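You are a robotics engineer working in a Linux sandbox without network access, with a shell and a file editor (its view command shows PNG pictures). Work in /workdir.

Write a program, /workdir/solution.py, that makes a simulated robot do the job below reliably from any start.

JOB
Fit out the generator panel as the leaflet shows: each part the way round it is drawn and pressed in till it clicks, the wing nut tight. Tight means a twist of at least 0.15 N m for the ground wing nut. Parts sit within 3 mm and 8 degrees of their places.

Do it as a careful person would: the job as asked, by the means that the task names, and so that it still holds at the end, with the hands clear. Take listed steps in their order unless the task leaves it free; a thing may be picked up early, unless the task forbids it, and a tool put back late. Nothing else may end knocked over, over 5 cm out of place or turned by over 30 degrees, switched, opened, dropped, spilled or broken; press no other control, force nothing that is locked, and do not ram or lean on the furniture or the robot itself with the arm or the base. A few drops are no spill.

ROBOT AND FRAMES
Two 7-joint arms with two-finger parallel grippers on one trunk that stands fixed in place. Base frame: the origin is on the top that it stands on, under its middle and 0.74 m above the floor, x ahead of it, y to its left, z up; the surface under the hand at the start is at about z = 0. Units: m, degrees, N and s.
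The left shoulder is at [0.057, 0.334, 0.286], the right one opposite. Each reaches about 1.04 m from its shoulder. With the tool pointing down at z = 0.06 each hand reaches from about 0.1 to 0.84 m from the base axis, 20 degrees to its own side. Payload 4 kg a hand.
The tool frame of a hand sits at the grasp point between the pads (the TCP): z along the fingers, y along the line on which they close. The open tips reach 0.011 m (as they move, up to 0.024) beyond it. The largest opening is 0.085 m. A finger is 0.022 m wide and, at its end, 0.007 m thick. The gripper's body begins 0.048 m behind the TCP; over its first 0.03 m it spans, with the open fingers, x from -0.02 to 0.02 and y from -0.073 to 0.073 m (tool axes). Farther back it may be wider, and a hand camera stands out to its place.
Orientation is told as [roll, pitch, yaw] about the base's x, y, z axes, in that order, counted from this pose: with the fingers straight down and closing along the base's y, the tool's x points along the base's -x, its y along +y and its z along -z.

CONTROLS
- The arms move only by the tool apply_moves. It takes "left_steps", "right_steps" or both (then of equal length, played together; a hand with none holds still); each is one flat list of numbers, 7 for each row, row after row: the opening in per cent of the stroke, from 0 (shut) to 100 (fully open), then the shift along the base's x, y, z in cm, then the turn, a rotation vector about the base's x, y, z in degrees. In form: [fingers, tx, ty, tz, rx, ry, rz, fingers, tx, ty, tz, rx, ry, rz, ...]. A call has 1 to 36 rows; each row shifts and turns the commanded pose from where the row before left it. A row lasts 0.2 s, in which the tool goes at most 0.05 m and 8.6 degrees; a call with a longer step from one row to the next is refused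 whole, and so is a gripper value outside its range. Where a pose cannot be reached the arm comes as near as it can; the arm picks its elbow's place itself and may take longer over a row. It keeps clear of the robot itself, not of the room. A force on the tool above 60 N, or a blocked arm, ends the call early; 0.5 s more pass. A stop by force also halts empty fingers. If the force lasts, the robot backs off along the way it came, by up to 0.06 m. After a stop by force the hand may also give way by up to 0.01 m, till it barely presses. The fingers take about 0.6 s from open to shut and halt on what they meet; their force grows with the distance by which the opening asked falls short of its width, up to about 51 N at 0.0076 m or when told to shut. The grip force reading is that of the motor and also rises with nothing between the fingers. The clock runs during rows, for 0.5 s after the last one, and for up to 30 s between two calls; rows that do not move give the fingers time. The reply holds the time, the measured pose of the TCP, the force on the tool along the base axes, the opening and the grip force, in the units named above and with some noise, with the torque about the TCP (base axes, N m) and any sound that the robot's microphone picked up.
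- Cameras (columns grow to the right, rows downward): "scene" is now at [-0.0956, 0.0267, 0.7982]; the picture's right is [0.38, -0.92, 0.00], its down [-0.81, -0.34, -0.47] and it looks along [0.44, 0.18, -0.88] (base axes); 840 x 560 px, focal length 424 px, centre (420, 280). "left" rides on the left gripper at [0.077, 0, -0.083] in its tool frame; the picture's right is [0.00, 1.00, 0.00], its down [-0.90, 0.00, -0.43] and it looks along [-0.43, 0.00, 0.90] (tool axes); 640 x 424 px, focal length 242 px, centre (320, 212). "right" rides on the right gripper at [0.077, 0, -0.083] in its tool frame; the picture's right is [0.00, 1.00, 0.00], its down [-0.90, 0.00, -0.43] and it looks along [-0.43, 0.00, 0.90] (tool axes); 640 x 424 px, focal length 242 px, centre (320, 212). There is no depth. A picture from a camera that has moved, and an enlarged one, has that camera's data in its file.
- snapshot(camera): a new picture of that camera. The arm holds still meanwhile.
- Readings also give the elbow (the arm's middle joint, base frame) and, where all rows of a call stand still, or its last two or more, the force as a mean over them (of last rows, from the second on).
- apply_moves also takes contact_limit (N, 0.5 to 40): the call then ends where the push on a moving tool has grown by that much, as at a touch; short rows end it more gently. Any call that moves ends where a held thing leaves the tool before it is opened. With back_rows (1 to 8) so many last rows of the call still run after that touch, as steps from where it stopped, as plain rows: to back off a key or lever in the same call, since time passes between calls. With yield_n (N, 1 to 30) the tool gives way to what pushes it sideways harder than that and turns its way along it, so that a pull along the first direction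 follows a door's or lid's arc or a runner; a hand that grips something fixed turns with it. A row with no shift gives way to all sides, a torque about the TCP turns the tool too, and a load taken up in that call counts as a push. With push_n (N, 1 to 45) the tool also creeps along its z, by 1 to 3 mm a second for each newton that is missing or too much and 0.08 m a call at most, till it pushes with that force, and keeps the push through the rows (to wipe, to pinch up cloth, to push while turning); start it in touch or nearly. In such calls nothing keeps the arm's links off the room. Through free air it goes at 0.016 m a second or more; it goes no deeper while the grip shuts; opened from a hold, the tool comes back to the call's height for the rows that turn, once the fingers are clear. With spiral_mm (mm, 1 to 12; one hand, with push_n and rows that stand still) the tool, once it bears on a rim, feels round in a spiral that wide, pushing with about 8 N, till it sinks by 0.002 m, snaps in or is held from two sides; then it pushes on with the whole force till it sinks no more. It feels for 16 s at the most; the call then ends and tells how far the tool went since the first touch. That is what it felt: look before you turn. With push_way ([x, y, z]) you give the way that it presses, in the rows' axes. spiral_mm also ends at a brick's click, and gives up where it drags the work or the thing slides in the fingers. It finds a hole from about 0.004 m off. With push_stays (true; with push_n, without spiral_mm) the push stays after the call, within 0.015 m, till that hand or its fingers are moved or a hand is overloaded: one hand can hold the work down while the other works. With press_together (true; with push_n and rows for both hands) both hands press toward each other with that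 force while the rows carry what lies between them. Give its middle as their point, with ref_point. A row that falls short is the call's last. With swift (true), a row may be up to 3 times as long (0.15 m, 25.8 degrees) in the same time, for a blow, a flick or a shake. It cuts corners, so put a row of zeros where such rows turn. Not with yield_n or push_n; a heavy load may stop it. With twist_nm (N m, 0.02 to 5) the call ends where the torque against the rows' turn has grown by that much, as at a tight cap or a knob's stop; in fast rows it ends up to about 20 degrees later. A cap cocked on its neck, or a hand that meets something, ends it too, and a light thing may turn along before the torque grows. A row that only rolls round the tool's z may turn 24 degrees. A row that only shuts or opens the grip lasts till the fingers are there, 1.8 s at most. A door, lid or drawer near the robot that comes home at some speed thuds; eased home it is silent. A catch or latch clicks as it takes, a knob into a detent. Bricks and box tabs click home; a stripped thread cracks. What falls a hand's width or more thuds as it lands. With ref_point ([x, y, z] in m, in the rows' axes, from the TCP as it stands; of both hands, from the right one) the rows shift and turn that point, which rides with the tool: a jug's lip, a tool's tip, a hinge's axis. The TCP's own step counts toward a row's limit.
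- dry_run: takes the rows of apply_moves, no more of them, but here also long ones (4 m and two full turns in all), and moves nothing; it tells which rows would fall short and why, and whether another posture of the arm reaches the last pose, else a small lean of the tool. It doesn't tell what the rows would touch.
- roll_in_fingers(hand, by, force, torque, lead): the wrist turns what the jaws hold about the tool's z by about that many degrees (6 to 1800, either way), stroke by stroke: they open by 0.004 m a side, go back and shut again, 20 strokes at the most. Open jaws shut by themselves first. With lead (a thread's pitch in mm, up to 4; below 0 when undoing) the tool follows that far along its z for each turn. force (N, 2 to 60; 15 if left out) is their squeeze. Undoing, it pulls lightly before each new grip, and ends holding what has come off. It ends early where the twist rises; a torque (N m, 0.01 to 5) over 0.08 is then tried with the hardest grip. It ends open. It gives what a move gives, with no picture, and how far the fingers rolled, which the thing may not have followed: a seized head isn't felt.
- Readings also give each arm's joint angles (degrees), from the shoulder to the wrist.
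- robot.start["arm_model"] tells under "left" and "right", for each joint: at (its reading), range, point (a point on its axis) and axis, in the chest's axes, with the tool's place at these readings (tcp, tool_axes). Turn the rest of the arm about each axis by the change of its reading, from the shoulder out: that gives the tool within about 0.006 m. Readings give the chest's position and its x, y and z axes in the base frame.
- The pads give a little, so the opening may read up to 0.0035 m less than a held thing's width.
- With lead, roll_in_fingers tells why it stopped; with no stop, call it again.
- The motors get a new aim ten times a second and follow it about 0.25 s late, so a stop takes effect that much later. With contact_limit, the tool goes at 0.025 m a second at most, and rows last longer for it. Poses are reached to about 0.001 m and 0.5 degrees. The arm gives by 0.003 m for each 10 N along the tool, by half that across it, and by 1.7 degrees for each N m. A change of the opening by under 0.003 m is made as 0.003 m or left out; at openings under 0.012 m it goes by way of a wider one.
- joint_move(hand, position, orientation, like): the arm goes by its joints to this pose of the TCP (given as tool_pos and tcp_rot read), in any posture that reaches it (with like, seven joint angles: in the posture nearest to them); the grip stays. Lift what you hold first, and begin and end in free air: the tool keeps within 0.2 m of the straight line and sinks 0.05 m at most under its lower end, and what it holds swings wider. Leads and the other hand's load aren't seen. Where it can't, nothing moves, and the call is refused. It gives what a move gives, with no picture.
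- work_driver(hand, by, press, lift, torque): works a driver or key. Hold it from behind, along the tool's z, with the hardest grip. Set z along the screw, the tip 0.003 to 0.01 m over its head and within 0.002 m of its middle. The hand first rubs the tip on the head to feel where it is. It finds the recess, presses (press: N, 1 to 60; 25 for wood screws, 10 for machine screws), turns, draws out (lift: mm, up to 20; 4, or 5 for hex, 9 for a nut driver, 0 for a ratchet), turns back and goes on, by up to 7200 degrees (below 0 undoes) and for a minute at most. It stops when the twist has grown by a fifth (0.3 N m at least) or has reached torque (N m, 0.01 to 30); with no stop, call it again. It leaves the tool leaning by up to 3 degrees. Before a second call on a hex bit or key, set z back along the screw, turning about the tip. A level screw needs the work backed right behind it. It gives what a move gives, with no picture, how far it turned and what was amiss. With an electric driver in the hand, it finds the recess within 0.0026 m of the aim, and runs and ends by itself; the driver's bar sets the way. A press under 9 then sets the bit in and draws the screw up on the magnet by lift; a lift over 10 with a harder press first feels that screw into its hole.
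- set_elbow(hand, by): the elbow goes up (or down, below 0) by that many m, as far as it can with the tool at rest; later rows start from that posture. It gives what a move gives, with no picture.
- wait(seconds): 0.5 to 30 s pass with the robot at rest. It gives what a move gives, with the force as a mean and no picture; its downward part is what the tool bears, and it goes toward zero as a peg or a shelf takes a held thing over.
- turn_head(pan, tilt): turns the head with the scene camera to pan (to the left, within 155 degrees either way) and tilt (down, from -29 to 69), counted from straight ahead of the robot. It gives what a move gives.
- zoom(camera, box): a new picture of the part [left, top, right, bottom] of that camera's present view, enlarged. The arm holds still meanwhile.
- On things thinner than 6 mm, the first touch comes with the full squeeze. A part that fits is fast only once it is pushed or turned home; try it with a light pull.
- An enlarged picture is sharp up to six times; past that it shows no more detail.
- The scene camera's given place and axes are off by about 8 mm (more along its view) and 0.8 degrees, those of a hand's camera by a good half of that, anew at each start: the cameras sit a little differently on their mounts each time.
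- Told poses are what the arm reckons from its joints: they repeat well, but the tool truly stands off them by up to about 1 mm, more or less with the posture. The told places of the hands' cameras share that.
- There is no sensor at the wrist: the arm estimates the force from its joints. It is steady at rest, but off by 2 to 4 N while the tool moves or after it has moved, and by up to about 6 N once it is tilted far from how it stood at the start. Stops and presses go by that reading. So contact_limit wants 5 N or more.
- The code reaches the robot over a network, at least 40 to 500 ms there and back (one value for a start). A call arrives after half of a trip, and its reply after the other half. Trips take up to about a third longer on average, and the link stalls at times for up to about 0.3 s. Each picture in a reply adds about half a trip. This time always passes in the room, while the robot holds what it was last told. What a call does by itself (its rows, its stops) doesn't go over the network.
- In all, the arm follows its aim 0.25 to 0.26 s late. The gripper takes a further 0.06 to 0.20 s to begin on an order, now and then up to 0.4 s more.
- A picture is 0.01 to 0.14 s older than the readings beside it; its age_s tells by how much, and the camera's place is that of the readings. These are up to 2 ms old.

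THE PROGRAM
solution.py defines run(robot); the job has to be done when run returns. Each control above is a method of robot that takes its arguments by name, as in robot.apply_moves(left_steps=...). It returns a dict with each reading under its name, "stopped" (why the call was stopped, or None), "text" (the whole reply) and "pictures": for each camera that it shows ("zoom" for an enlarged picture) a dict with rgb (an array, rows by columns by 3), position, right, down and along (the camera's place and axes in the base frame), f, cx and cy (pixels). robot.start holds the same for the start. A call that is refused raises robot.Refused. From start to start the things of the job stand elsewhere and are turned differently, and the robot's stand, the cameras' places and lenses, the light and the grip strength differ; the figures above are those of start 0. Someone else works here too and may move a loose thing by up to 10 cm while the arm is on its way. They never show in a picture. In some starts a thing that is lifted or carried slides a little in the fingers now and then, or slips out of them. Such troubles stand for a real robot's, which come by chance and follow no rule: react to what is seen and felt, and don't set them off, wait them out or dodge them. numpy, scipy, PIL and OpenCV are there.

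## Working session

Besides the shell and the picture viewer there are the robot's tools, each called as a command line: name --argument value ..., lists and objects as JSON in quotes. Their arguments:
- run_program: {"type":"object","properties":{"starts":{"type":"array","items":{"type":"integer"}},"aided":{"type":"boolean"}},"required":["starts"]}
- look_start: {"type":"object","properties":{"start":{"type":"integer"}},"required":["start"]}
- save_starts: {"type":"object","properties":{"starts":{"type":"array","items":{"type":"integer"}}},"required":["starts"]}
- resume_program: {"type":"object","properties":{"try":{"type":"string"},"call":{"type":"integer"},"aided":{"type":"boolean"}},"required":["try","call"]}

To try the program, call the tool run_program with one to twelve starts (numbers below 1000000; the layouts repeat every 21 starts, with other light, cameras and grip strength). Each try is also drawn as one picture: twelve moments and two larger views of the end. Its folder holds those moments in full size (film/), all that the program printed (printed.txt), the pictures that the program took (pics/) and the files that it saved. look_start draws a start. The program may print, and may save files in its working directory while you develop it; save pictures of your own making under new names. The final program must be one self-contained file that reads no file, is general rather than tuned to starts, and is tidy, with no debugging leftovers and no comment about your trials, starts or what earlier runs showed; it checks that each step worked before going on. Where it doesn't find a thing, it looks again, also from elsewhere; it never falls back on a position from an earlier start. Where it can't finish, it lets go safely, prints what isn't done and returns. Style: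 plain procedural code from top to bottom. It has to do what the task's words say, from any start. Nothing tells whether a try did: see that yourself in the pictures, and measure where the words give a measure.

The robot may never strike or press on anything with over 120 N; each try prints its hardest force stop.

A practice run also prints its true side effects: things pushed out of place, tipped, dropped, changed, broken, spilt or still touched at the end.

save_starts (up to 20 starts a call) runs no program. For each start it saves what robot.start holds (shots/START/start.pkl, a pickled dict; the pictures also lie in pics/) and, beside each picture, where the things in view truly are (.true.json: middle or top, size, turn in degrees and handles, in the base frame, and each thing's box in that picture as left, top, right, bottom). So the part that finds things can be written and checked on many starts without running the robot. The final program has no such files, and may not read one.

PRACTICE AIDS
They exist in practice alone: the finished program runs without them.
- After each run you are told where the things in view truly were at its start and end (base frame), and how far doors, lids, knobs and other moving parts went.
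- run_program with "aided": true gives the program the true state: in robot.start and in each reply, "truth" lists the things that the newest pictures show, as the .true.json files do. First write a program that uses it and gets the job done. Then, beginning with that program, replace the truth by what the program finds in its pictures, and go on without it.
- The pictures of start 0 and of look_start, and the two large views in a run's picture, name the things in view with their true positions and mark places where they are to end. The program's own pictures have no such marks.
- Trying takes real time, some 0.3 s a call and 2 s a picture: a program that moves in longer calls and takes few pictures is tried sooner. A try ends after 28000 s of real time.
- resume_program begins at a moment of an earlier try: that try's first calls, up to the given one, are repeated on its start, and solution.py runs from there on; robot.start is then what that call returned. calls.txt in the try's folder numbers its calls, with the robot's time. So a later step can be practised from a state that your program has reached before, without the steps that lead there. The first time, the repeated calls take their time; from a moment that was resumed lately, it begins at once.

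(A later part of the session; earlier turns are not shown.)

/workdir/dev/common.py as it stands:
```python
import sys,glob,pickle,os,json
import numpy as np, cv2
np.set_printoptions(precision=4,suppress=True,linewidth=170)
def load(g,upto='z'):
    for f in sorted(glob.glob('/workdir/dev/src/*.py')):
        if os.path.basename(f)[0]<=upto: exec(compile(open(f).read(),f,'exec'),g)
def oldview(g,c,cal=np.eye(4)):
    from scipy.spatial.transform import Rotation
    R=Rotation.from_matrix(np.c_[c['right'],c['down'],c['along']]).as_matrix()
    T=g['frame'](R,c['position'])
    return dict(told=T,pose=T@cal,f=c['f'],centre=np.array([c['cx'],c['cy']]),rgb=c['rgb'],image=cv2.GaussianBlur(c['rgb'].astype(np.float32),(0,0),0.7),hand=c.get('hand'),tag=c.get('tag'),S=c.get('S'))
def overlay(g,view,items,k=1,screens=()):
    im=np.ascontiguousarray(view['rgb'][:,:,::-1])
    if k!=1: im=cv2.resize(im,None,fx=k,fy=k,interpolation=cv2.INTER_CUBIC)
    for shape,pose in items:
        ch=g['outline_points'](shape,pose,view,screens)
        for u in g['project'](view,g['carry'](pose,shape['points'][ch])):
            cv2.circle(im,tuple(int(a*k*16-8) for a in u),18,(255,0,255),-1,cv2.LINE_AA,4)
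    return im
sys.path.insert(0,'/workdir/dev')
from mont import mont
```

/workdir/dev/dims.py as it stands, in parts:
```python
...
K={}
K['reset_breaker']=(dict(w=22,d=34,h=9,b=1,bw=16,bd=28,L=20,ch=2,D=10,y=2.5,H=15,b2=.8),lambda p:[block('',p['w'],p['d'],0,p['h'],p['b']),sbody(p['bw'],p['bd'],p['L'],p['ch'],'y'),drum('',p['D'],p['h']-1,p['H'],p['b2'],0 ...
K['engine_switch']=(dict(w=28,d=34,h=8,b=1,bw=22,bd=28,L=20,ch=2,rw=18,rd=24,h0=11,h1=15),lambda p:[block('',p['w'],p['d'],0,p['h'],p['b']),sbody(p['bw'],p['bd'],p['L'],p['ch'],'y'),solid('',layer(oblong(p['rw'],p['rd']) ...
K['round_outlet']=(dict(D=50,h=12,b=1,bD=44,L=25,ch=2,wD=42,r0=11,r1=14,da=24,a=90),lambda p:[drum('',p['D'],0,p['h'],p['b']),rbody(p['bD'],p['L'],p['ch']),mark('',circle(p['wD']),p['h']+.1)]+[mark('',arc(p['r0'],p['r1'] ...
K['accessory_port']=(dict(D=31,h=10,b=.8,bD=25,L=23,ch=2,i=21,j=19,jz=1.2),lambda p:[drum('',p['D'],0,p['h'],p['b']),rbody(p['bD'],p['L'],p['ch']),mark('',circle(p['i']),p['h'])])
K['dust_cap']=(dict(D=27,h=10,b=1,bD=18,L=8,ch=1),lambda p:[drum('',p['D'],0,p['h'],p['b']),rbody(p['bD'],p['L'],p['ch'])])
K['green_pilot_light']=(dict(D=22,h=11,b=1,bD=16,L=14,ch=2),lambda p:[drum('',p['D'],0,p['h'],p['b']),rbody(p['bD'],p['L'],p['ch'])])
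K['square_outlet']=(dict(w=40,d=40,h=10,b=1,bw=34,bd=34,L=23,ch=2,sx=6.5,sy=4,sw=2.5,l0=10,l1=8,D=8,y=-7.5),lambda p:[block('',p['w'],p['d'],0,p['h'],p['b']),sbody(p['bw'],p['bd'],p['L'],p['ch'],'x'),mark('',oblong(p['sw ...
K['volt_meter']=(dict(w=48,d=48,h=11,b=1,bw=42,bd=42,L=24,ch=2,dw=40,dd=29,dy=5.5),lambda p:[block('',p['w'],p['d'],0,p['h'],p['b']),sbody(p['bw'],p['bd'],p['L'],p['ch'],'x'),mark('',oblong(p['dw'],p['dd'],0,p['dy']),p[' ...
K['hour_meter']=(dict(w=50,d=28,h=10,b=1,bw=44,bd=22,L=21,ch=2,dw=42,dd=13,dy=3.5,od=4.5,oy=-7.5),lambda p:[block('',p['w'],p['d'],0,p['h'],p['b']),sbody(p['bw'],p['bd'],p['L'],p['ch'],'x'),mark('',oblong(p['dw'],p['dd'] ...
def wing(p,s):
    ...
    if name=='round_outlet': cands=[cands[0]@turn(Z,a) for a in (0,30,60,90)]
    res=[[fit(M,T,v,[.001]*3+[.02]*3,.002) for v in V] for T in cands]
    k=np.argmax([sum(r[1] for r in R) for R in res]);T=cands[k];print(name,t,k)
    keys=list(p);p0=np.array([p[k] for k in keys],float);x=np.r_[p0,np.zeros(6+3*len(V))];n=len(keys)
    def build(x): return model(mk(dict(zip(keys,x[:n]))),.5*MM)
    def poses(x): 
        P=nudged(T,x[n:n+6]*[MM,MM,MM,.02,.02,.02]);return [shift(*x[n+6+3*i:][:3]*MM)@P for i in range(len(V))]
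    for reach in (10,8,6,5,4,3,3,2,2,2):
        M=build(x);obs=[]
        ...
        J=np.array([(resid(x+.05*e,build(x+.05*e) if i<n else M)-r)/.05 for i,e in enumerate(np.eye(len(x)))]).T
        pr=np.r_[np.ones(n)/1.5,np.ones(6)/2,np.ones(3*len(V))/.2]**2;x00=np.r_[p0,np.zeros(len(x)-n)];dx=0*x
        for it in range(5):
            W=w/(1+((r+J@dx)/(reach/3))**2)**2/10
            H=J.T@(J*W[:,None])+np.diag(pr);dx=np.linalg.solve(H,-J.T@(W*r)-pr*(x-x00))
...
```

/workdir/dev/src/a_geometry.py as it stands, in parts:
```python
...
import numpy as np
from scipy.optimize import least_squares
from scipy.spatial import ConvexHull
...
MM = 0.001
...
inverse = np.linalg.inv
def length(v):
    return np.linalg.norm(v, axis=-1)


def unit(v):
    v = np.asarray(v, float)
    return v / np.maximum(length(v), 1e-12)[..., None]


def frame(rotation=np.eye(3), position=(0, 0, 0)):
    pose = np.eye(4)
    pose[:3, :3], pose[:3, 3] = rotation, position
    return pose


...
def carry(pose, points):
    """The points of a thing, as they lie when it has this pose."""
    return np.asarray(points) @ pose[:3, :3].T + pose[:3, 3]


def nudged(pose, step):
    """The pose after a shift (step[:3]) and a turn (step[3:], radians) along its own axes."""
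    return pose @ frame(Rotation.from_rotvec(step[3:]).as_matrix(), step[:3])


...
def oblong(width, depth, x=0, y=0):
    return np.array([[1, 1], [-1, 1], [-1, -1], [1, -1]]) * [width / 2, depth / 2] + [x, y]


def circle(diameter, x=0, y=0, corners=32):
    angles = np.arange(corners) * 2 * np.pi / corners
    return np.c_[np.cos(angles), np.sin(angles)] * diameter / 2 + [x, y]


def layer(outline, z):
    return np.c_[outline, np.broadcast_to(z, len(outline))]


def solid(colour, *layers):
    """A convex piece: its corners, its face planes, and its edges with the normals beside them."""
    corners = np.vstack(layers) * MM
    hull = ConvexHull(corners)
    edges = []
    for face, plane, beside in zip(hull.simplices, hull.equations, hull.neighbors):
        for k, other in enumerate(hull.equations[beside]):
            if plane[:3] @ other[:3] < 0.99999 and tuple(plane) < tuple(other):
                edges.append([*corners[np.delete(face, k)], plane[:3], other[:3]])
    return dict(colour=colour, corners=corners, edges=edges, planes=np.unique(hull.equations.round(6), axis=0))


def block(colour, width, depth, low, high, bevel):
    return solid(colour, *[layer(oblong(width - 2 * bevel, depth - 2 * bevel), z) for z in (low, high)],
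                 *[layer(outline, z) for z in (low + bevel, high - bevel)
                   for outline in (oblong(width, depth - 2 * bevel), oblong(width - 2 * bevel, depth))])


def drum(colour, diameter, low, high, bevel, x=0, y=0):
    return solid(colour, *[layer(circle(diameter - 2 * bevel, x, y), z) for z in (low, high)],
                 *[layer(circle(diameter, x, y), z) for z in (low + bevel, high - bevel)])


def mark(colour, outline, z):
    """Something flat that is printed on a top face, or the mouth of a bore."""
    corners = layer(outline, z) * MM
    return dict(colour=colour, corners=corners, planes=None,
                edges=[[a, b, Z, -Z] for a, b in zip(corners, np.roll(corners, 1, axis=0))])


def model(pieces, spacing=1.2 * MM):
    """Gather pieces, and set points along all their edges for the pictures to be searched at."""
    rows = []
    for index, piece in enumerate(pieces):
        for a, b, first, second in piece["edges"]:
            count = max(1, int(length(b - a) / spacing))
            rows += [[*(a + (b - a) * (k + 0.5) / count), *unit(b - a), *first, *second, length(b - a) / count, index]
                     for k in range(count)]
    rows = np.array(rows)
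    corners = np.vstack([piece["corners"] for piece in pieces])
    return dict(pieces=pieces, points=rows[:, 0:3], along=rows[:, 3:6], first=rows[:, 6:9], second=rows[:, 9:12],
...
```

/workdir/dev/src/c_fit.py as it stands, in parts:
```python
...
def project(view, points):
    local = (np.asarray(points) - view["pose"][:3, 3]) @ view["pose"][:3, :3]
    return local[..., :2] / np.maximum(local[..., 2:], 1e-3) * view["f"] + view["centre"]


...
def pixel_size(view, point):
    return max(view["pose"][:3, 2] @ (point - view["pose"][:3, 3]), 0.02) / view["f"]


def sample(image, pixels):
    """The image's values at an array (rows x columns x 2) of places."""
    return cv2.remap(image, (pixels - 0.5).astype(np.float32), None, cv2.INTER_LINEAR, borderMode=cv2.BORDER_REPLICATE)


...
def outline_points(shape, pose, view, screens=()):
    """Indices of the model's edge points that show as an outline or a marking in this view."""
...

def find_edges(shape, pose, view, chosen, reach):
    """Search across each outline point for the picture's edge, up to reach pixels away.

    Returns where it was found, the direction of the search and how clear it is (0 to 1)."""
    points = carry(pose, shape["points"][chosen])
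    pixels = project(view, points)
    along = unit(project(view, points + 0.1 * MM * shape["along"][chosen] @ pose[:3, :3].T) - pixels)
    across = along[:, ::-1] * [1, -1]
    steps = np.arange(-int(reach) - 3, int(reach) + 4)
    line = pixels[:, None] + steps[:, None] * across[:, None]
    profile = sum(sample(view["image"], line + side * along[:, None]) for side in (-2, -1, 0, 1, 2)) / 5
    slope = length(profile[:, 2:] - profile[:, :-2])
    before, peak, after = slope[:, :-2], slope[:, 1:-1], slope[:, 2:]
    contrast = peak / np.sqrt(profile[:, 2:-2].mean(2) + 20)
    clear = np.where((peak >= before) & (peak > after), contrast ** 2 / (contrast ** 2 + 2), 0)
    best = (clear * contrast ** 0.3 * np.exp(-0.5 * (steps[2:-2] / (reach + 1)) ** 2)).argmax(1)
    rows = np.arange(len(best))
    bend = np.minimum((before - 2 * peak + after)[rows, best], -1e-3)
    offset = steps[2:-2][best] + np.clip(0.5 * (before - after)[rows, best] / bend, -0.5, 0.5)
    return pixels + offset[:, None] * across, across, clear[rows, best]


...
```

View /workdir/tmp/a.png

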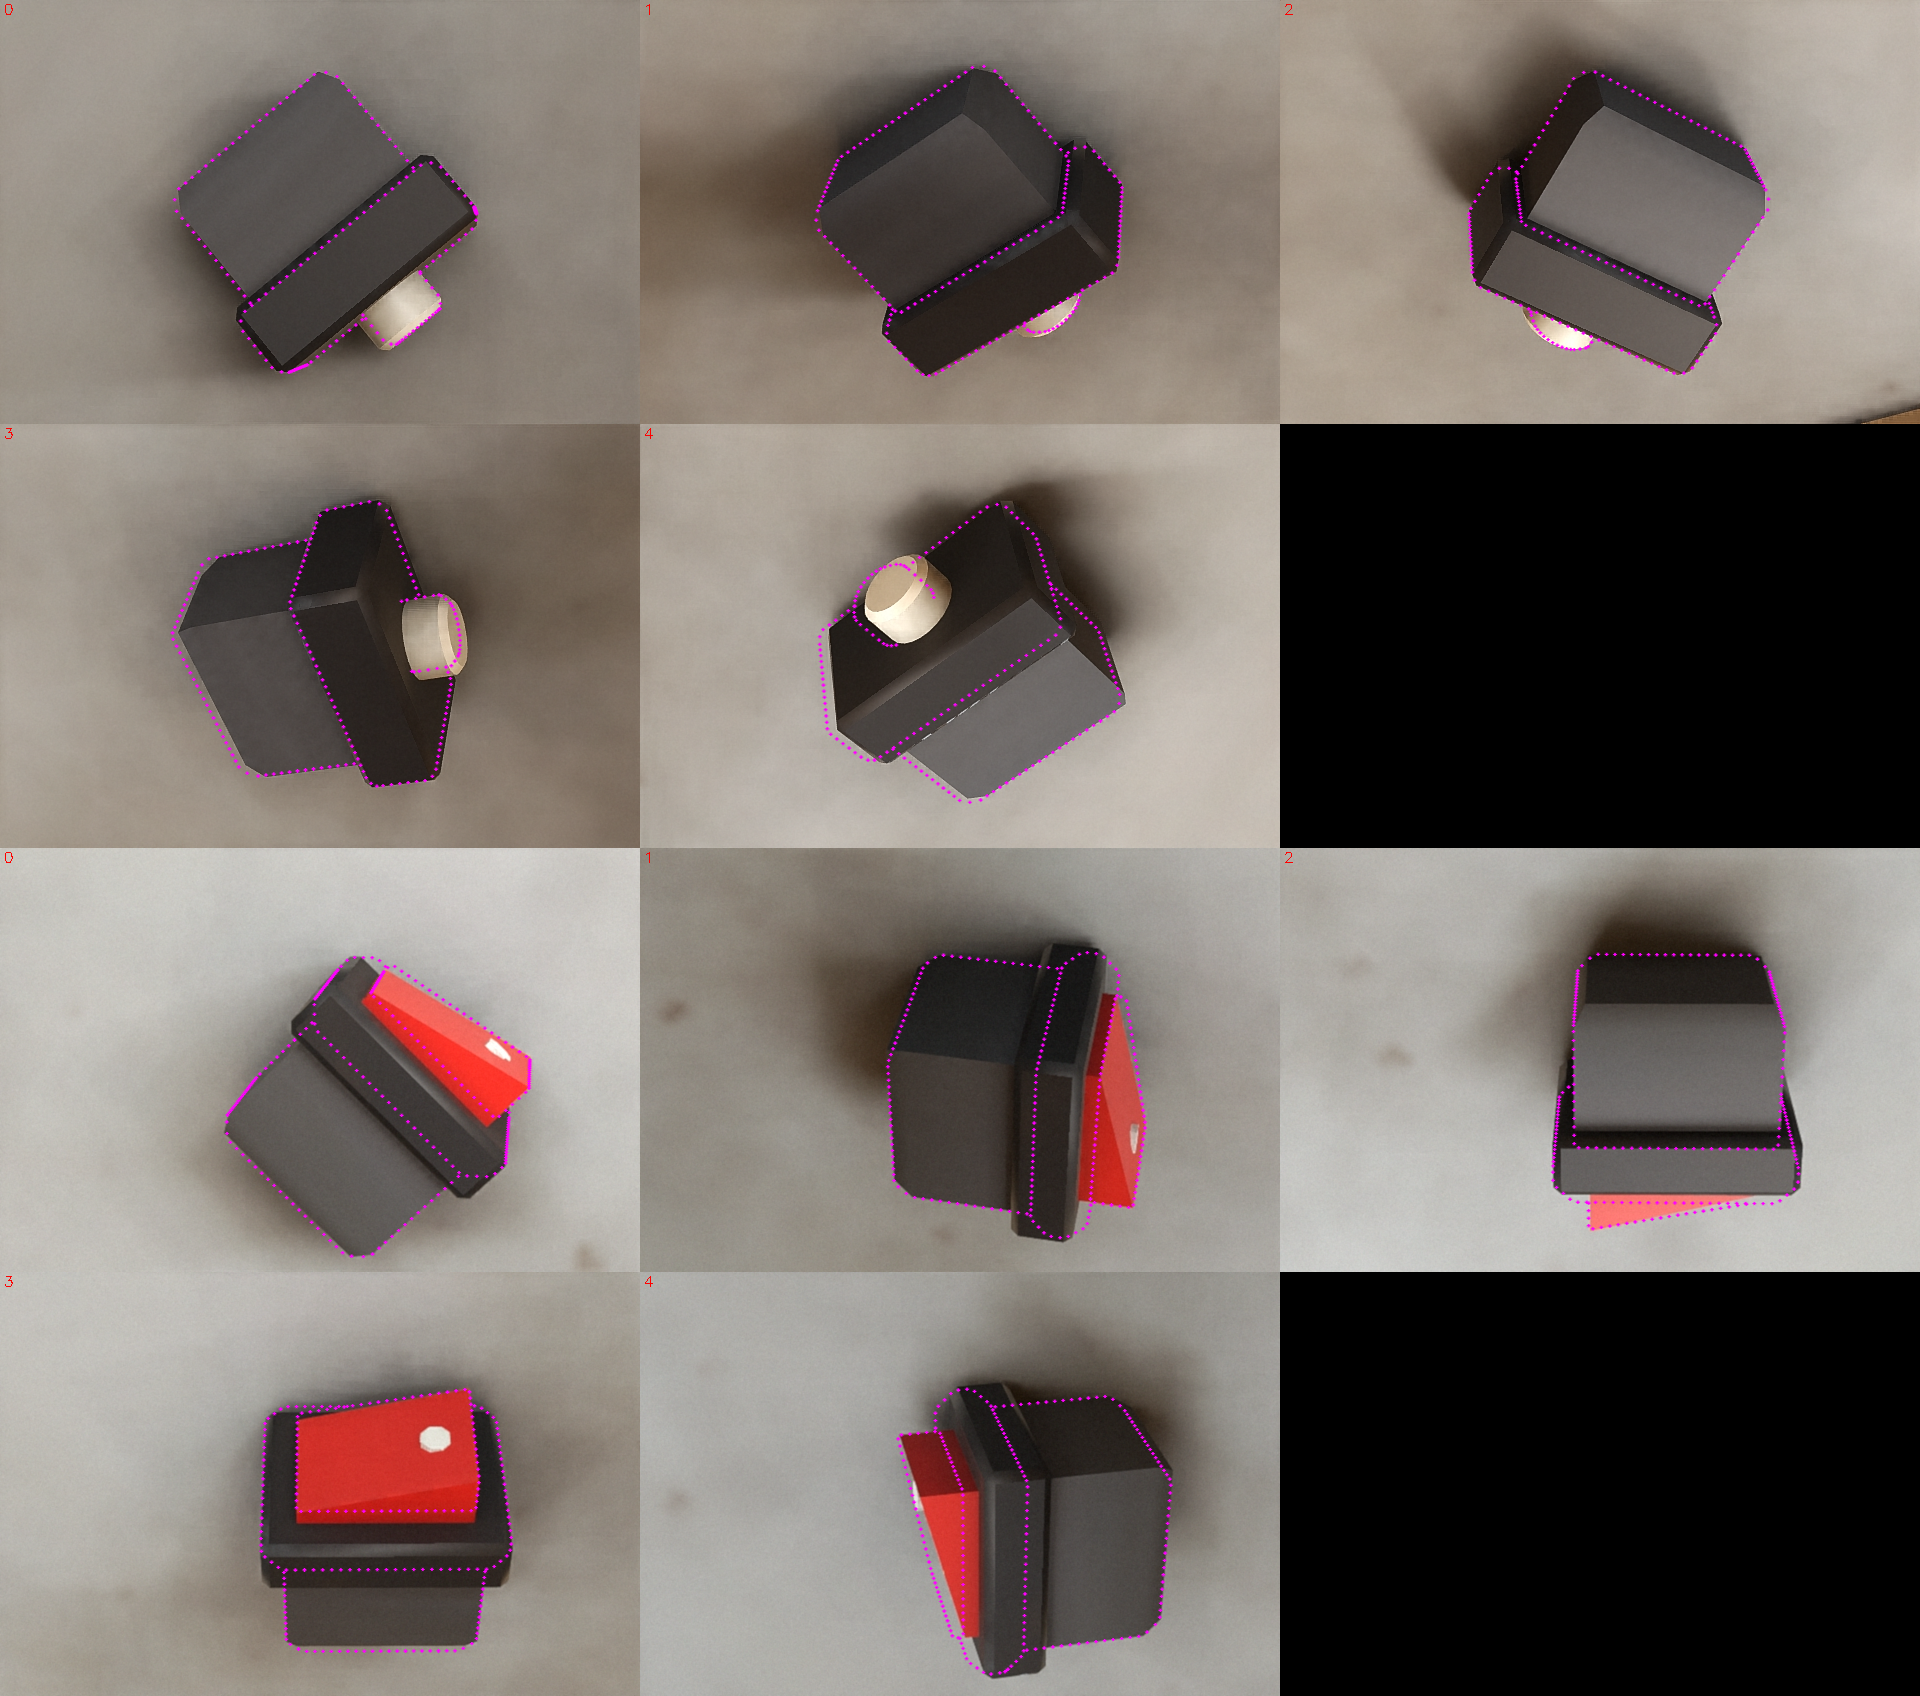

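View /workdir/tmp/b.png

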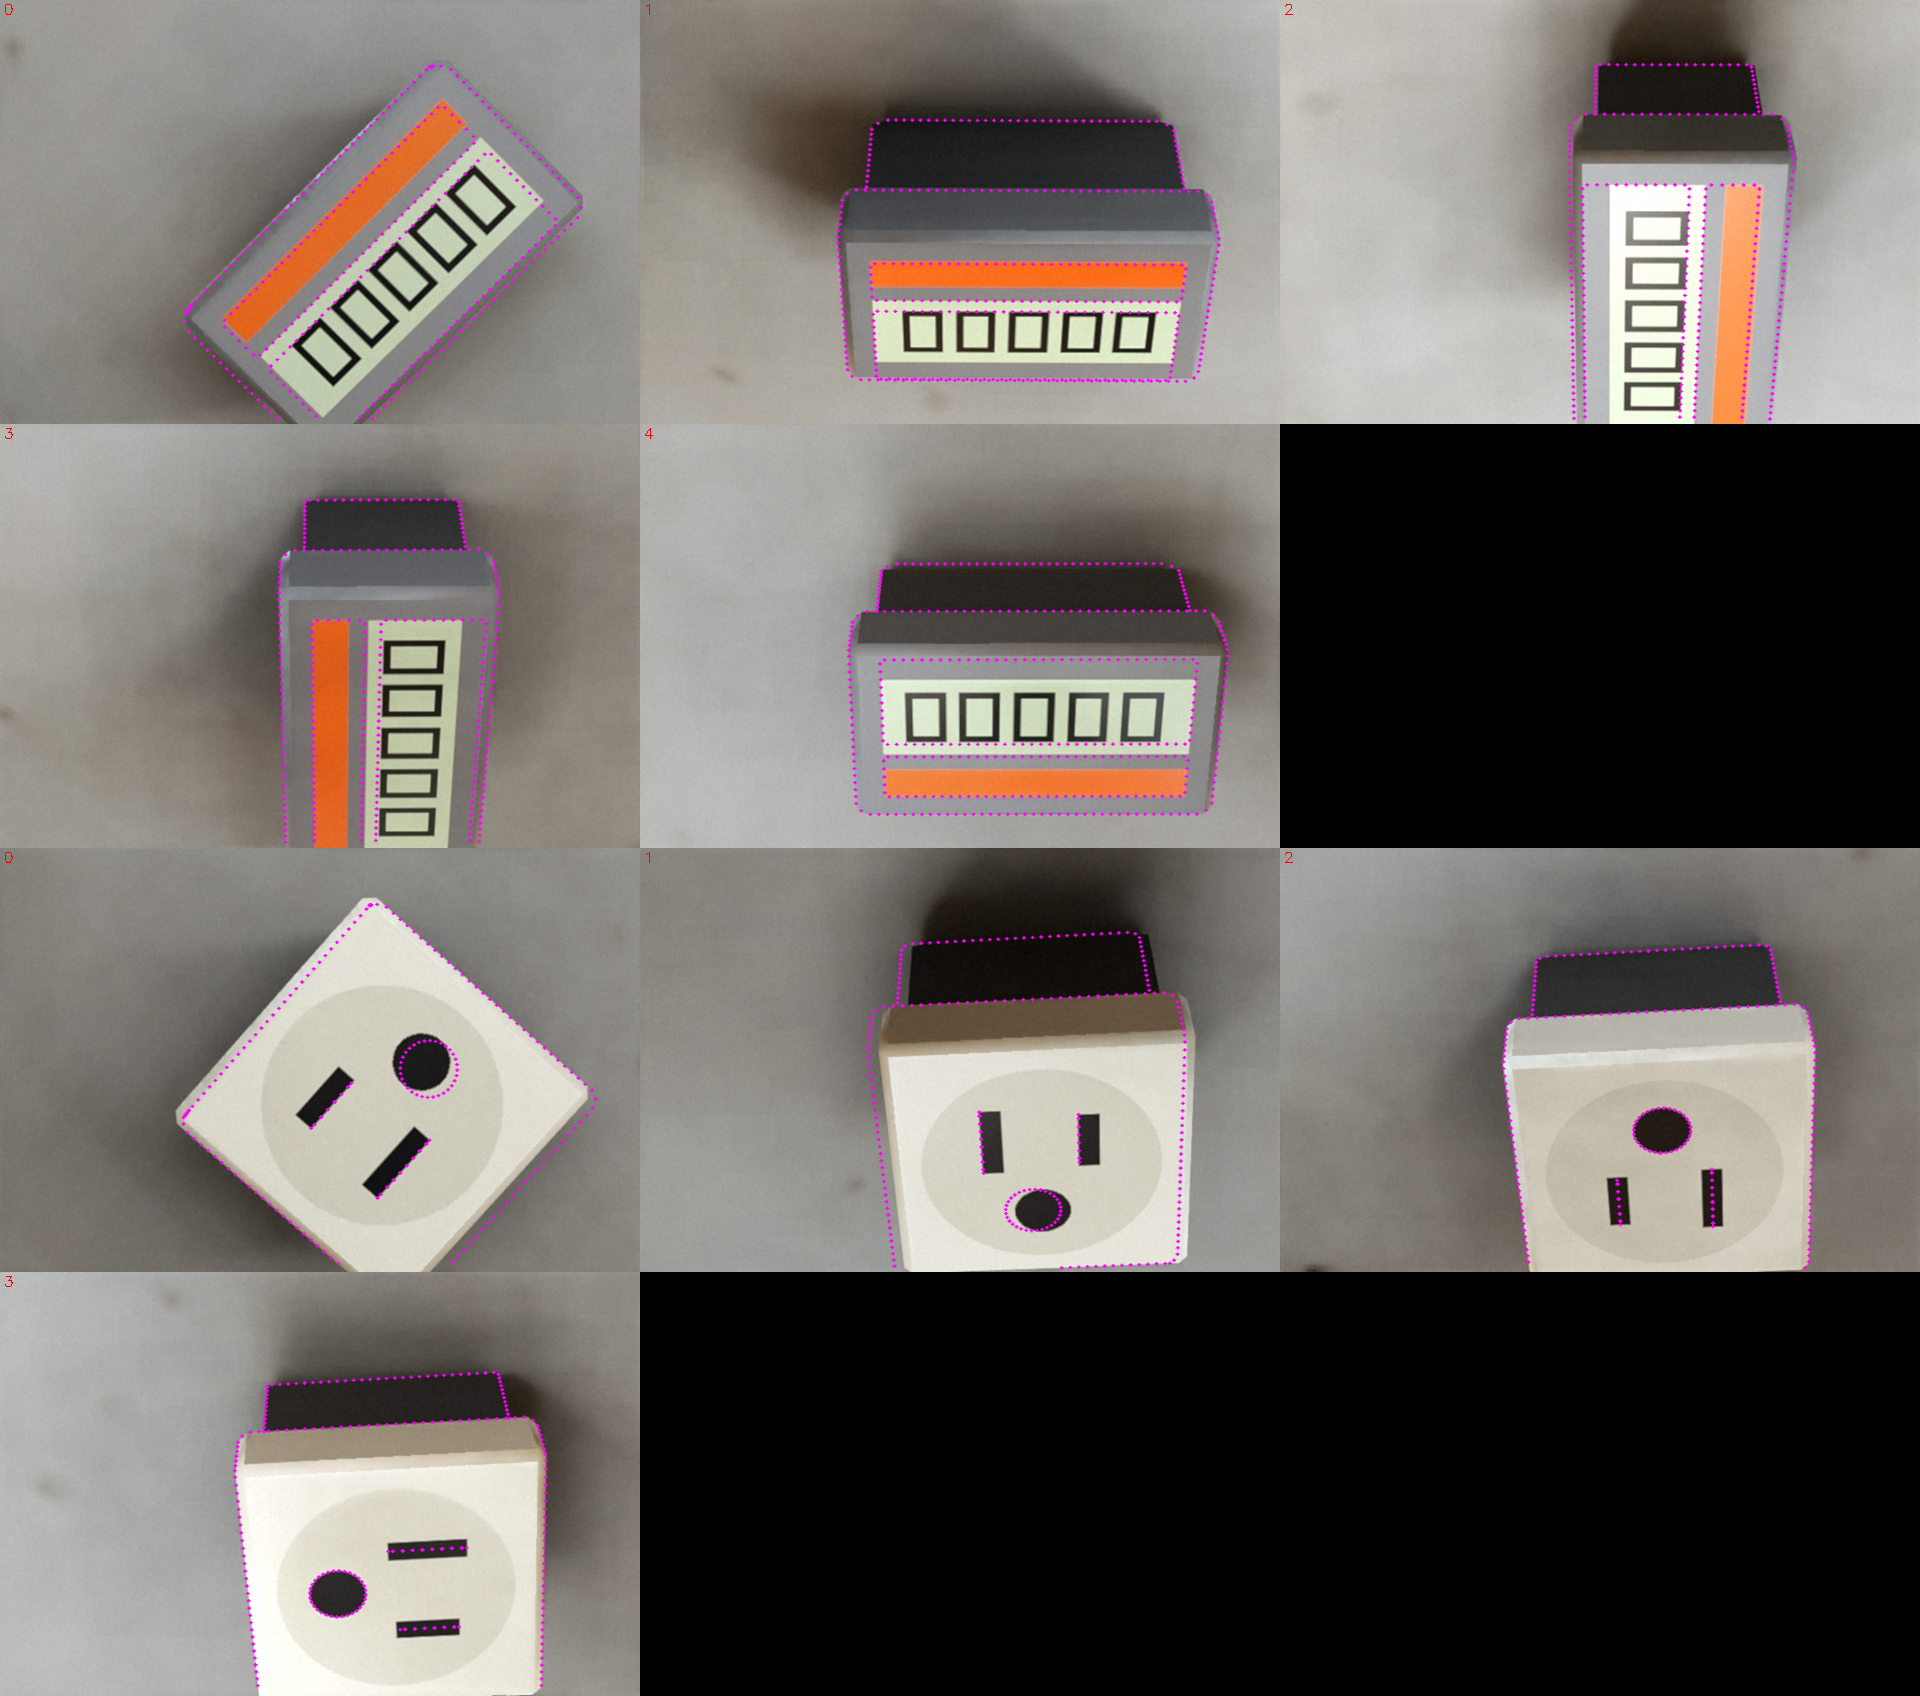

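```bash
cd /workdir; python3 - <<'EOF'
s=open('dev/src/a_geometry.py').read()
i=s.index('def solid(')
s=s[:i]+'''def solid(colour, *layers):
    """A convex piece: its corners, its face planes, and its edges with the normals beside them."""
    corners = np.vstack(layers) * MM
    hull = ConvexHull(corners)
    edges = []
    for face, plane, beside in zip(hull.simplices, hull.equations, hull.neighbors):
        for k, other in enumerate(hull.equations[beside]):
            if plane[:3] @ other[:3] < 0.99999 and tuple(plane) < tuple(other):
                edges.append([*corners[np.delete(face, k)], plane[:3], other[:3], plane[:3] + other[:3]])
    return dict(colour=colour, corners=corners, edges=edges, planes=np.unique(hull.equations.round(6), axis=0))


def block(colour, width, depth, low, high, bevel):
    return solid(colour, *[layer(oblong(width - 2 * bevel, depth - 2 * bevel), z) for z in (low, high)],
                 *[layer(outline, z) for z in (low + bevel, high - bevel)
                   for outline in (oblong(width, depth - 2 * bevel), oblong(width - 2 * bevel, depth))])


def drum(colour, diameter, low, high, bevel, x=0, y=0):
    return solid(colour, *[layer(circle(diameter - 2 * bevel, x, y), z) for z in (low, high)],
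                 *[layer(circle(diameter, x, y), z) for z in (low + bevel, high - bevel)])


def mark(colour, outline, z):
    """Something flat that is printed on a top face, or the mouth of a bore."""
    corners = layer(outline, z + 0.1) * MM
    return dict(colour=colour, corners=corners, planes=None,
                edges=[[a, b, Z, -Z, np.cross(b - a, Z)] for a, b in zip(corners, np.roll(corners, -1, axis=0))])


def model(pieces, spacing=1.2 * MM):
    """Gather pieces, and set points along all their edges for the pictures to be searched at."""
    rows = []
    for index, piece in enumerate(pieces):
        darker = (piece["colour"] == "dark") - (piece["colour"] == "pale")
        for a, b, first, second, outward in piece["edges"]:
            count = max(1, int(length(b - a) / spacing))
            rows += [[*(a + (b - a) * (k + 0.5) / count), *unit(b - a), *first, *second, *unit(outward),
                      length(b - a) / count, darker, index] for k in range(count)]
    rows = np.array(rows)
    corners = np.vstack([piece["corners"] for piece in pieces])
    return dict(pieces=pieces, points=rows[:, 0:3], along=rows[:, 3:6], first=rows[:, 6:9], second=rows[:, 9:12],
                outward=rows[:, 12:15], span=rows[:, 15], darker=rows[:, 16], owner=rows[:, 17].astype(int),
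                corners=corners, middle=(corners.min(0) + corners.max(0)) / 2, half=np.ptp(corners, axis=0) / 2)

'''
s=s.replace("from scipy.optimize import","from scipy import ndimage\nfrom scipy.optimize import")
open('dev/src/a_geometry.py','w').write(s)
s=open('dev/src/c_fit.py').read()
i=s.index('def find_edges(')
s=s[:i]+'''def edge_profiles(shape, pose, view, chosen, reach):
    """Search the picture across each outline point, from reach pixels inside to as far outside.

    Returns the points' pixels, the outward directions, how clear an edge (0 to 1) lies at each
    step, and where exactly it lies."""
    points = carry(pose, shape["points"][chosen])
    pixels = project(view, points)
    along, outward = (unit(project(view, points + 0.1 * MM * shape[way][chosen] @ pose[:3, :3].T) - pixels)
                      for way in ("along", "outward"))
    across = along[:, ::-1] * [1, -1]
    across *= np.where((across * outward).sum(1) < 0, -1, 1)[:, None]
    steps = np.arange(-reach - 2, reach + 3)
    line = pixels[:, None] + steps[:, None] * across[:, None]
    profile = sum(sample(view["image"], line + side * along[:, None]) for side in (-2, -1, 0, 1, 2)) / 5
    change = profile[:, 2:] - profile[:, :-2]
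    slope = length(change)
    before, peak, after = slope[:, :-2], slope[:, 1:-1], slope[:, 2:]
    contrast = peak / np.sqrt(profile[:, 2:-2].mean(2) + 20)
    clear = np.where((peak >= before) & (peak > after), contrast ** 2 / (contrast ** 2 + 1), 0)
    clear *= 0.8 + 0.2 * np.minimum(contrast / 6, 1)
    clear[shape["darker"][chosen, None] * change[:, 1:-1].sum(2) < 0] *= 0.2
    exactly = steps[2:-2] + np.clip(0.5 * (before - after) / np.minimum(before - 2 * peak + after, -1e-3), -0.5, 0.5)
    return pixels, across, clear, exactly


def find_edges(shape, pose, view, chosen, slack):
    """The picture's edge next to each outline point: its place, its normal and how clear and near it is."""
    pixels, across, clear, exactly = edge_profiles(shape, pose, view, chosen, int(3 * slack))
    worth = clear * np.exp(-0.5 * (exactly / slack) ** 2)
    best = np.arange(len(chosen)), worth.argmax(1)
    return pixels + exactly[best][:, None] * across, across, worth[best]


def outline_slopes(view, pivot, step, points, across):
    """How far each outline point moves outward in the picture for each of the six ways to nudge the pivot."""
    moved = [project(view, carry(nudged(pivot, step + one), points)) for one in [np.zeros(6), *1e-6 * np.eye(6)]]
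    return ((moved[1:] - moved[0]) * across).sum(2).T * 1e6


def likeliest_step(clear, slopes, weights, centre, freedom, slack):
    """Try many steps at once and breed from the best: the step that lays most outline on clear edges."""
    random = np.random.default_rng(0)
    reach = clear.shape[1] // 2
    steps = np.vstack([np.zeros(6), centre + random.normal(size=(1500, 6)) * freedom])
    for width in np.geomspace(max(reach / 8, slack), slack, 5):
        taps = np.arange(-int(2 * width), int(2 * width) + 1)
        near = ndimage.grey_dilation(clear, structure=-0.25 * (taps[None] / width) ** 2)
        near[:, [0, -1]] = 0
        columns = np.clip(steps @ slopes.T + reach + 0.5, 0, 2 * reach).astype(int)
        worth = near[np.arange(len(near)), columns] @ weights - 0.01 * (((steps - centre) / freedom) ** 2).sum(1)
        best = steps[np.argsort(-worth)[:40]]
        spread = inverse(slopes.T @ (slopes * weights[:, None]) / (0.6 * width) ** 2 + np.diag(4 / freedom ** 2))
        steps = np.vstack([best, np.repeat(best, 20, axis=0) + random.normal(size=(800, 6)) @ np.linalg.cholesky(spread).T])
    return best[0]


def fit(shape, pose, view, freedom, axes=np.eye(3), screens=()):
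    """Move a model until its outline lies on the picture's edges.

    freedom tells how far off the pose may be along (mm) and about (degrees) the given axes.
    Returns the pose and the share of the outline that was met."""
    pivot = frame(axes, carry(pose, shape["middle"]))
    relative = inverse(pivot) @ pose
    freedom = np.maximum(freedom, 1e-3) * np.repeat([MM, np.radians(1)], 3)
    slack = max(1.0, 0.25 * MM / pixel_size(view, pivot[:3, 3]))
    step, met = np.zeros(6), 0.0
    for stage in range(7):
        chosen = outline_points(shape, pose, view, screens)
        if len(chosen) < 8:
            return pose, 0.0
        if stage < 2:
            chosen = chosen[::1 + len(chosen) // 250]
        found, across, worth = find_edges(shape, pose, view, chosen, slack)
        points = carry(relative, shape["points"][chosen])
        slopes = outline_slopes(view, pivot, step, points, across)
        weights = shape["span"][chosen] / shape["span"][chosen].sum()
        met = worth @ weights
        if stage < 2:
            reach = int(np.clip(2.5 * np.percentile(length(slopes * freedom), 80), 3 * slack, 80))
            clear = edge_profiles(shape, pose, view, chosen, reach)[2]
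            step = step + likeliest_step(clear, slopes, weights, -step, freedom, slack)
        elif stage < 6:
            miss = ((project(view, carry(pose, shape["points"][chosen])) - found) * across).sum(1)
            weights *= 60 * worth / slack ** 2
            step = step + np.linalg.solve(slopes.T @ (slopes * weights[:, None]) + np.diag(1 / freedom ** 2),
                                          -slopes.T @ (weights * miss) - step / freedom ** 2)
        pose = nudged(pivot, step) @ relative
    return pose, met
'''
open('dev/src/c_fit.py','w').write(s)

s=open('dev/dims.py').read()
s=s.replace("[[fit(M,T,v,[.001]*3+[.02]*3,.002) for v in V] for T in cands]","[[fit(M,T,v,[1,1,.5,.3,.3,.5]) for v in V] for T in cands]")
s=s.replace("n=len(keys)\n","n=len(keys);x[n+6:]=np.ravel([(carry(r[0],M['middle'])-carry(T,M['middle']))*1000 for r in res[k]])\n")
s=s.replace("for reach in (10,8,6,5,4,3,3,2,2,2):","for reach in (4,4,3,3,2.5,2,2,1.5,1.5):").replace("(reach/3))**2)**2/10","(reach))**2)/10").replace("np.ones(3*len(V))/.2","np.ones(3*len(V))/.4")
s=s.replace("dict(w=22,d=34,h=9,b=1,bw=16,bd=28,L=20,ch=2,D=10,y=2.5,H=15,b2=.8)","dict(w=22,d=34,h=10,b=1.2,bw=16,bd=28,L=18,ch=2,D=10,y=2.5,H=17,b2=.8)")
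s=s.replace("dict(w=28,d=34,h=8,b=1,bw=22,bd=28,L=20,ch=2,rw=18,rd=24,h0=11,h1=15)","dict(w=28,d=34,h=9,b=1.2,bw=22,bd=28,L=18,ch=2,rw=18,rd=24,h0=11.5,h1=17)")
s=s.replace("dict(D=50,h=12,b=1,bD=44,L=25,ch=2,wD=42,","dict(D=50,h=12.5,b=1.2,bD=44,L=24,ch=2,wD=41,")
s=s.replace("dict(D=31,h=10,b=.8,bD=25,L=23,","dict(D=31,h=11,b=.5,bD=25,L=22,")
s=s.replace("dict(w=40,d=40,h=10,b=1,bw=34,bd=34,L=23,","dict(w=40,d=40,h=11,b=1.2,bw=34,bd=34,L=21.5,")
s=s.replace("dict(w=48,d=48,h=11,b=1,bw=42,bd=42,L=24,","dict(w=48,d=48,h=11,b=1.2,bw=42,bd=42,L=23,")
s=s.replace("dict(w=50,d=28,h=10,b=1,bw=44,bd=22,L=21,ch=2,dw=42,dd=13,dy=3.5,od=4.5,oy=-7.5)","dict(w=50,d=28,h=11,b=1.2,bw=44,bd=22,L=20,ch=2,dw=42,dd=12,dy=3,od=4.5,oy=-7.5)")
s=s.replace("p['h']+.1","p['h']")
s=s.replace("mark('',arc","mark('dark',arc").replace("mark('',circle(p['wD'])","mark('pale',circle(p['wD'])").replace("mark('',oblong(p['sw']","mark('dark',oblong(p['sw']").replace("mark('',circle(p['D'],0","mark('dark',circle(p['D'],0").replace("mark('',oblong(p['dw'],p['dd']","mark('pale',oblong(p['dw'],p['dd']")
for k in ("reset_breaker","engine_switch","volt_meter","dust_cap"):
    i=s.index(f"K['{k}']");j=s.index("''",i);s=s[:j]+"'dark'"+s[j+2:]
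open('dev/dims.py','w').write(s)
EOF
time python3 dev/dims.py reset_breaker engine_switch round_outlet accessory_port dust_cap green_pilot_light square_outlet volt_meter hour_meter ground_wing_nut | cut -c1-400 | sed 's/{.*}//';  python3 -c "
import cv2,numpy as np
cv2.imwrite(f'tmp/a.png',cv2.resize(np.vstack([cv2.imread(f'tmp/d_{n}.png') for n in ['reset_breaker','engine_switch']]),None,fx=.8,fy=.8,interpolation=cv2.INTER_AREA))"
```

```text
reset_breaker  1
   w=21.75(0.2) d=33.55(0.1) h=10.33(0.1) b=0.59(0.1) bw=16.71(0.3) bd=27.68(0.1) L=17.65(0.1) ch=0.23(0.2) D=10.79(0.3) y=2.12(0.2) H=17.10(0.2) b2=0.50(0.3) med 0.46
   lowest -1.3929621808767105 lean 78.9839237393378 offs [-0.7  0.6  0.2  0.1  0.5  0.1 -0.5 -0.1  0.1  1.   0.  -0.3  0.1 -0.9 -0.1]
engine_switch  2
   w=28.10(0.2) d=33.99(0.1) h=9.02(0.1) b=1.24(0.1) bw=22.04(0.2) bd=28.05(0.1) L=17.53(0.1) ch=2.43(0.2) rw=18.20(0.1) rd=24.10(0.1) h0=10.96(0.1) h1=17.00(0.1) med 0.16
   lowest -0.9057856856987592 lean 78.64087893642046 offs [-0.2  0.2 -0.1 -0.3 -0.  -0.1 -0.2 -0.1  0.2  0.3  0.2  0.2  0.3 -0.4 -0.2]
round_outlet  0
   D=49.90(0.1) h=12.41(0.1) b=1.17(0.1) bD=43.78(0.1) L=24.60(1.1) ch=1.40(1.1) wD=40.81(0.1) r0=10.85(0.0) r1=13.80(0.0) da=24.26(0.2) a=89.49(0.5) med 0.28
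   lowest -0.24748259588749932 lean 0.021165323814480226 offs [-0.6  0.2  0.3  0.2  0.1 -0.1 -0.4 -0.2 -0.3  0.9 -0.1  0. ]
accessory_port  0
   D=30.71(0.1) h=11.16(0.1) b=0.30(0.1) bD=24.91(0.1) L=22.15(1.1) ch=1.85(1.1) i=21.36(0.1) j=19.00(1.5) jz=1.20(1.5) med 0.28
   lowest -0.9787075013782016 lean 0.04374883201581455 offs [-0.6  0.5 -0.2 -0.3  0.1  0.1  0.7  0.2  0.1  0.2 -0.8 -0. ]
dust_cap  0
   D=27.00(0.1) h=9.78(1.2) b=0.50(0.6) bD=17.85(1.3) L=7.72(1.2) ch=1.28(1.2) med 0.16
   lowest -0.9624575236579702 lean 0.08170638857383497 offs [-0.7  0.5  0.  -0.1  0.4 -0.1  0.8  0.1  0.1  0.  -1.   0. ]
green_pilot_light  0
   D=21.85(0.1) h=11.01(1.2) b=-0.12(0.6) bD=15.87(0.2) L=13.73(1.1) ch=2.27(1.1) med 1.06
   lowest -0.8201307420064325 lean 0.06317442628865552 offs [-0.4  0.4  0.   0.1 -0.2 -0.2 -0.3 -0.2  0.2  0.1 -0.1  0.   0.4 -0.  -0.1]
square_outlet  0
   w=40.09(0.1) d=40.09(0.1) h=11.32(0.1) b=1.26(0.1) bw=34.01(0.1) bd=33.92(0.2) L=20.73(0.2) ch=1.88(0.3) sx=6.42(0.0) sy=4.29(0.1) sw=2.74(0.1) l0=10.38(0.2) l1=8.55(0.2) D=7.58(0.1) y=-7.84(0.1) med 0.09
   lowest 0.9284398640964954 lean 0.05053223386907018 offs [-0.5 -0.2  0.1 -0.2 -0.  -0.1  0.4  0.3  0.1  0.4 -0.1 -0.1]
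volt_meter  0
   w=47.98(0.1) d=47.99(0.1) h=11.22(0.1) b=1.25(0.1) bw=41.98(0.1) bd=42.02(0.1) L=22.80(0.2) ch=1.50(0.2) dw=40.18(0.1) dd=29.62(0.1) dy=5.25(0.0) med 0.09
   lowest 0.6829681458123439 lean 0.11036954442124661 offs [-0.5  0.2  0.2  0.3  0.1 -0.  -0.3 -0.6 -0.3  0.3  0.4 -0.   0.2 -0.2  0. ]
hour_meter  0
   w=50.06(0.1) d=28.09(0.1) h=11.40(0.1) b=1.38(0.1) bw=44.02(0.1) bd=21.97(0.1) L=18.72(0.2) ch=1.83(0.2) dw=41.66(0.1) dd=12.03(0.0) dy=3.34(0.0) od=4.62(0.0) oy=-7.51(0.0) med 0.1
   lowest 0.6113553104774294 lean 0.11110914624697033 offs [-0.3  0.4  0.1 -0.1 -0.1 -0.2 -0.2 -0.3  0.1  0.4  0.2  0.   0.2 -0.2 -0.1]
ground_wing_nut  0
   D=16.82(0.1) h=9.49(0.2) b=0.99(0.2) i=6.68(0.1) t=3.38(0.1) x0=5.48(0.2) z0=-0.30(0.5) x1=13.84(0.3) z1=6.18(0.4) x2=17.04(0.1) z2=13.50(0.3) x3=15.01(0.1) H=17.62(0.2) x4=9.00(0.1) z5=9.84(0.5) med 0.14
   lowest -1.470198461980018 lean 0.039579282630806185 offs [-0.4  0.3 -0.1 -0.1  0.3 -0.  -0.3 -0.4 -0.2  0.8 -0.2  0.3]
real	1m21.631s
user	1m31.542s
sys	0m0.190s
```

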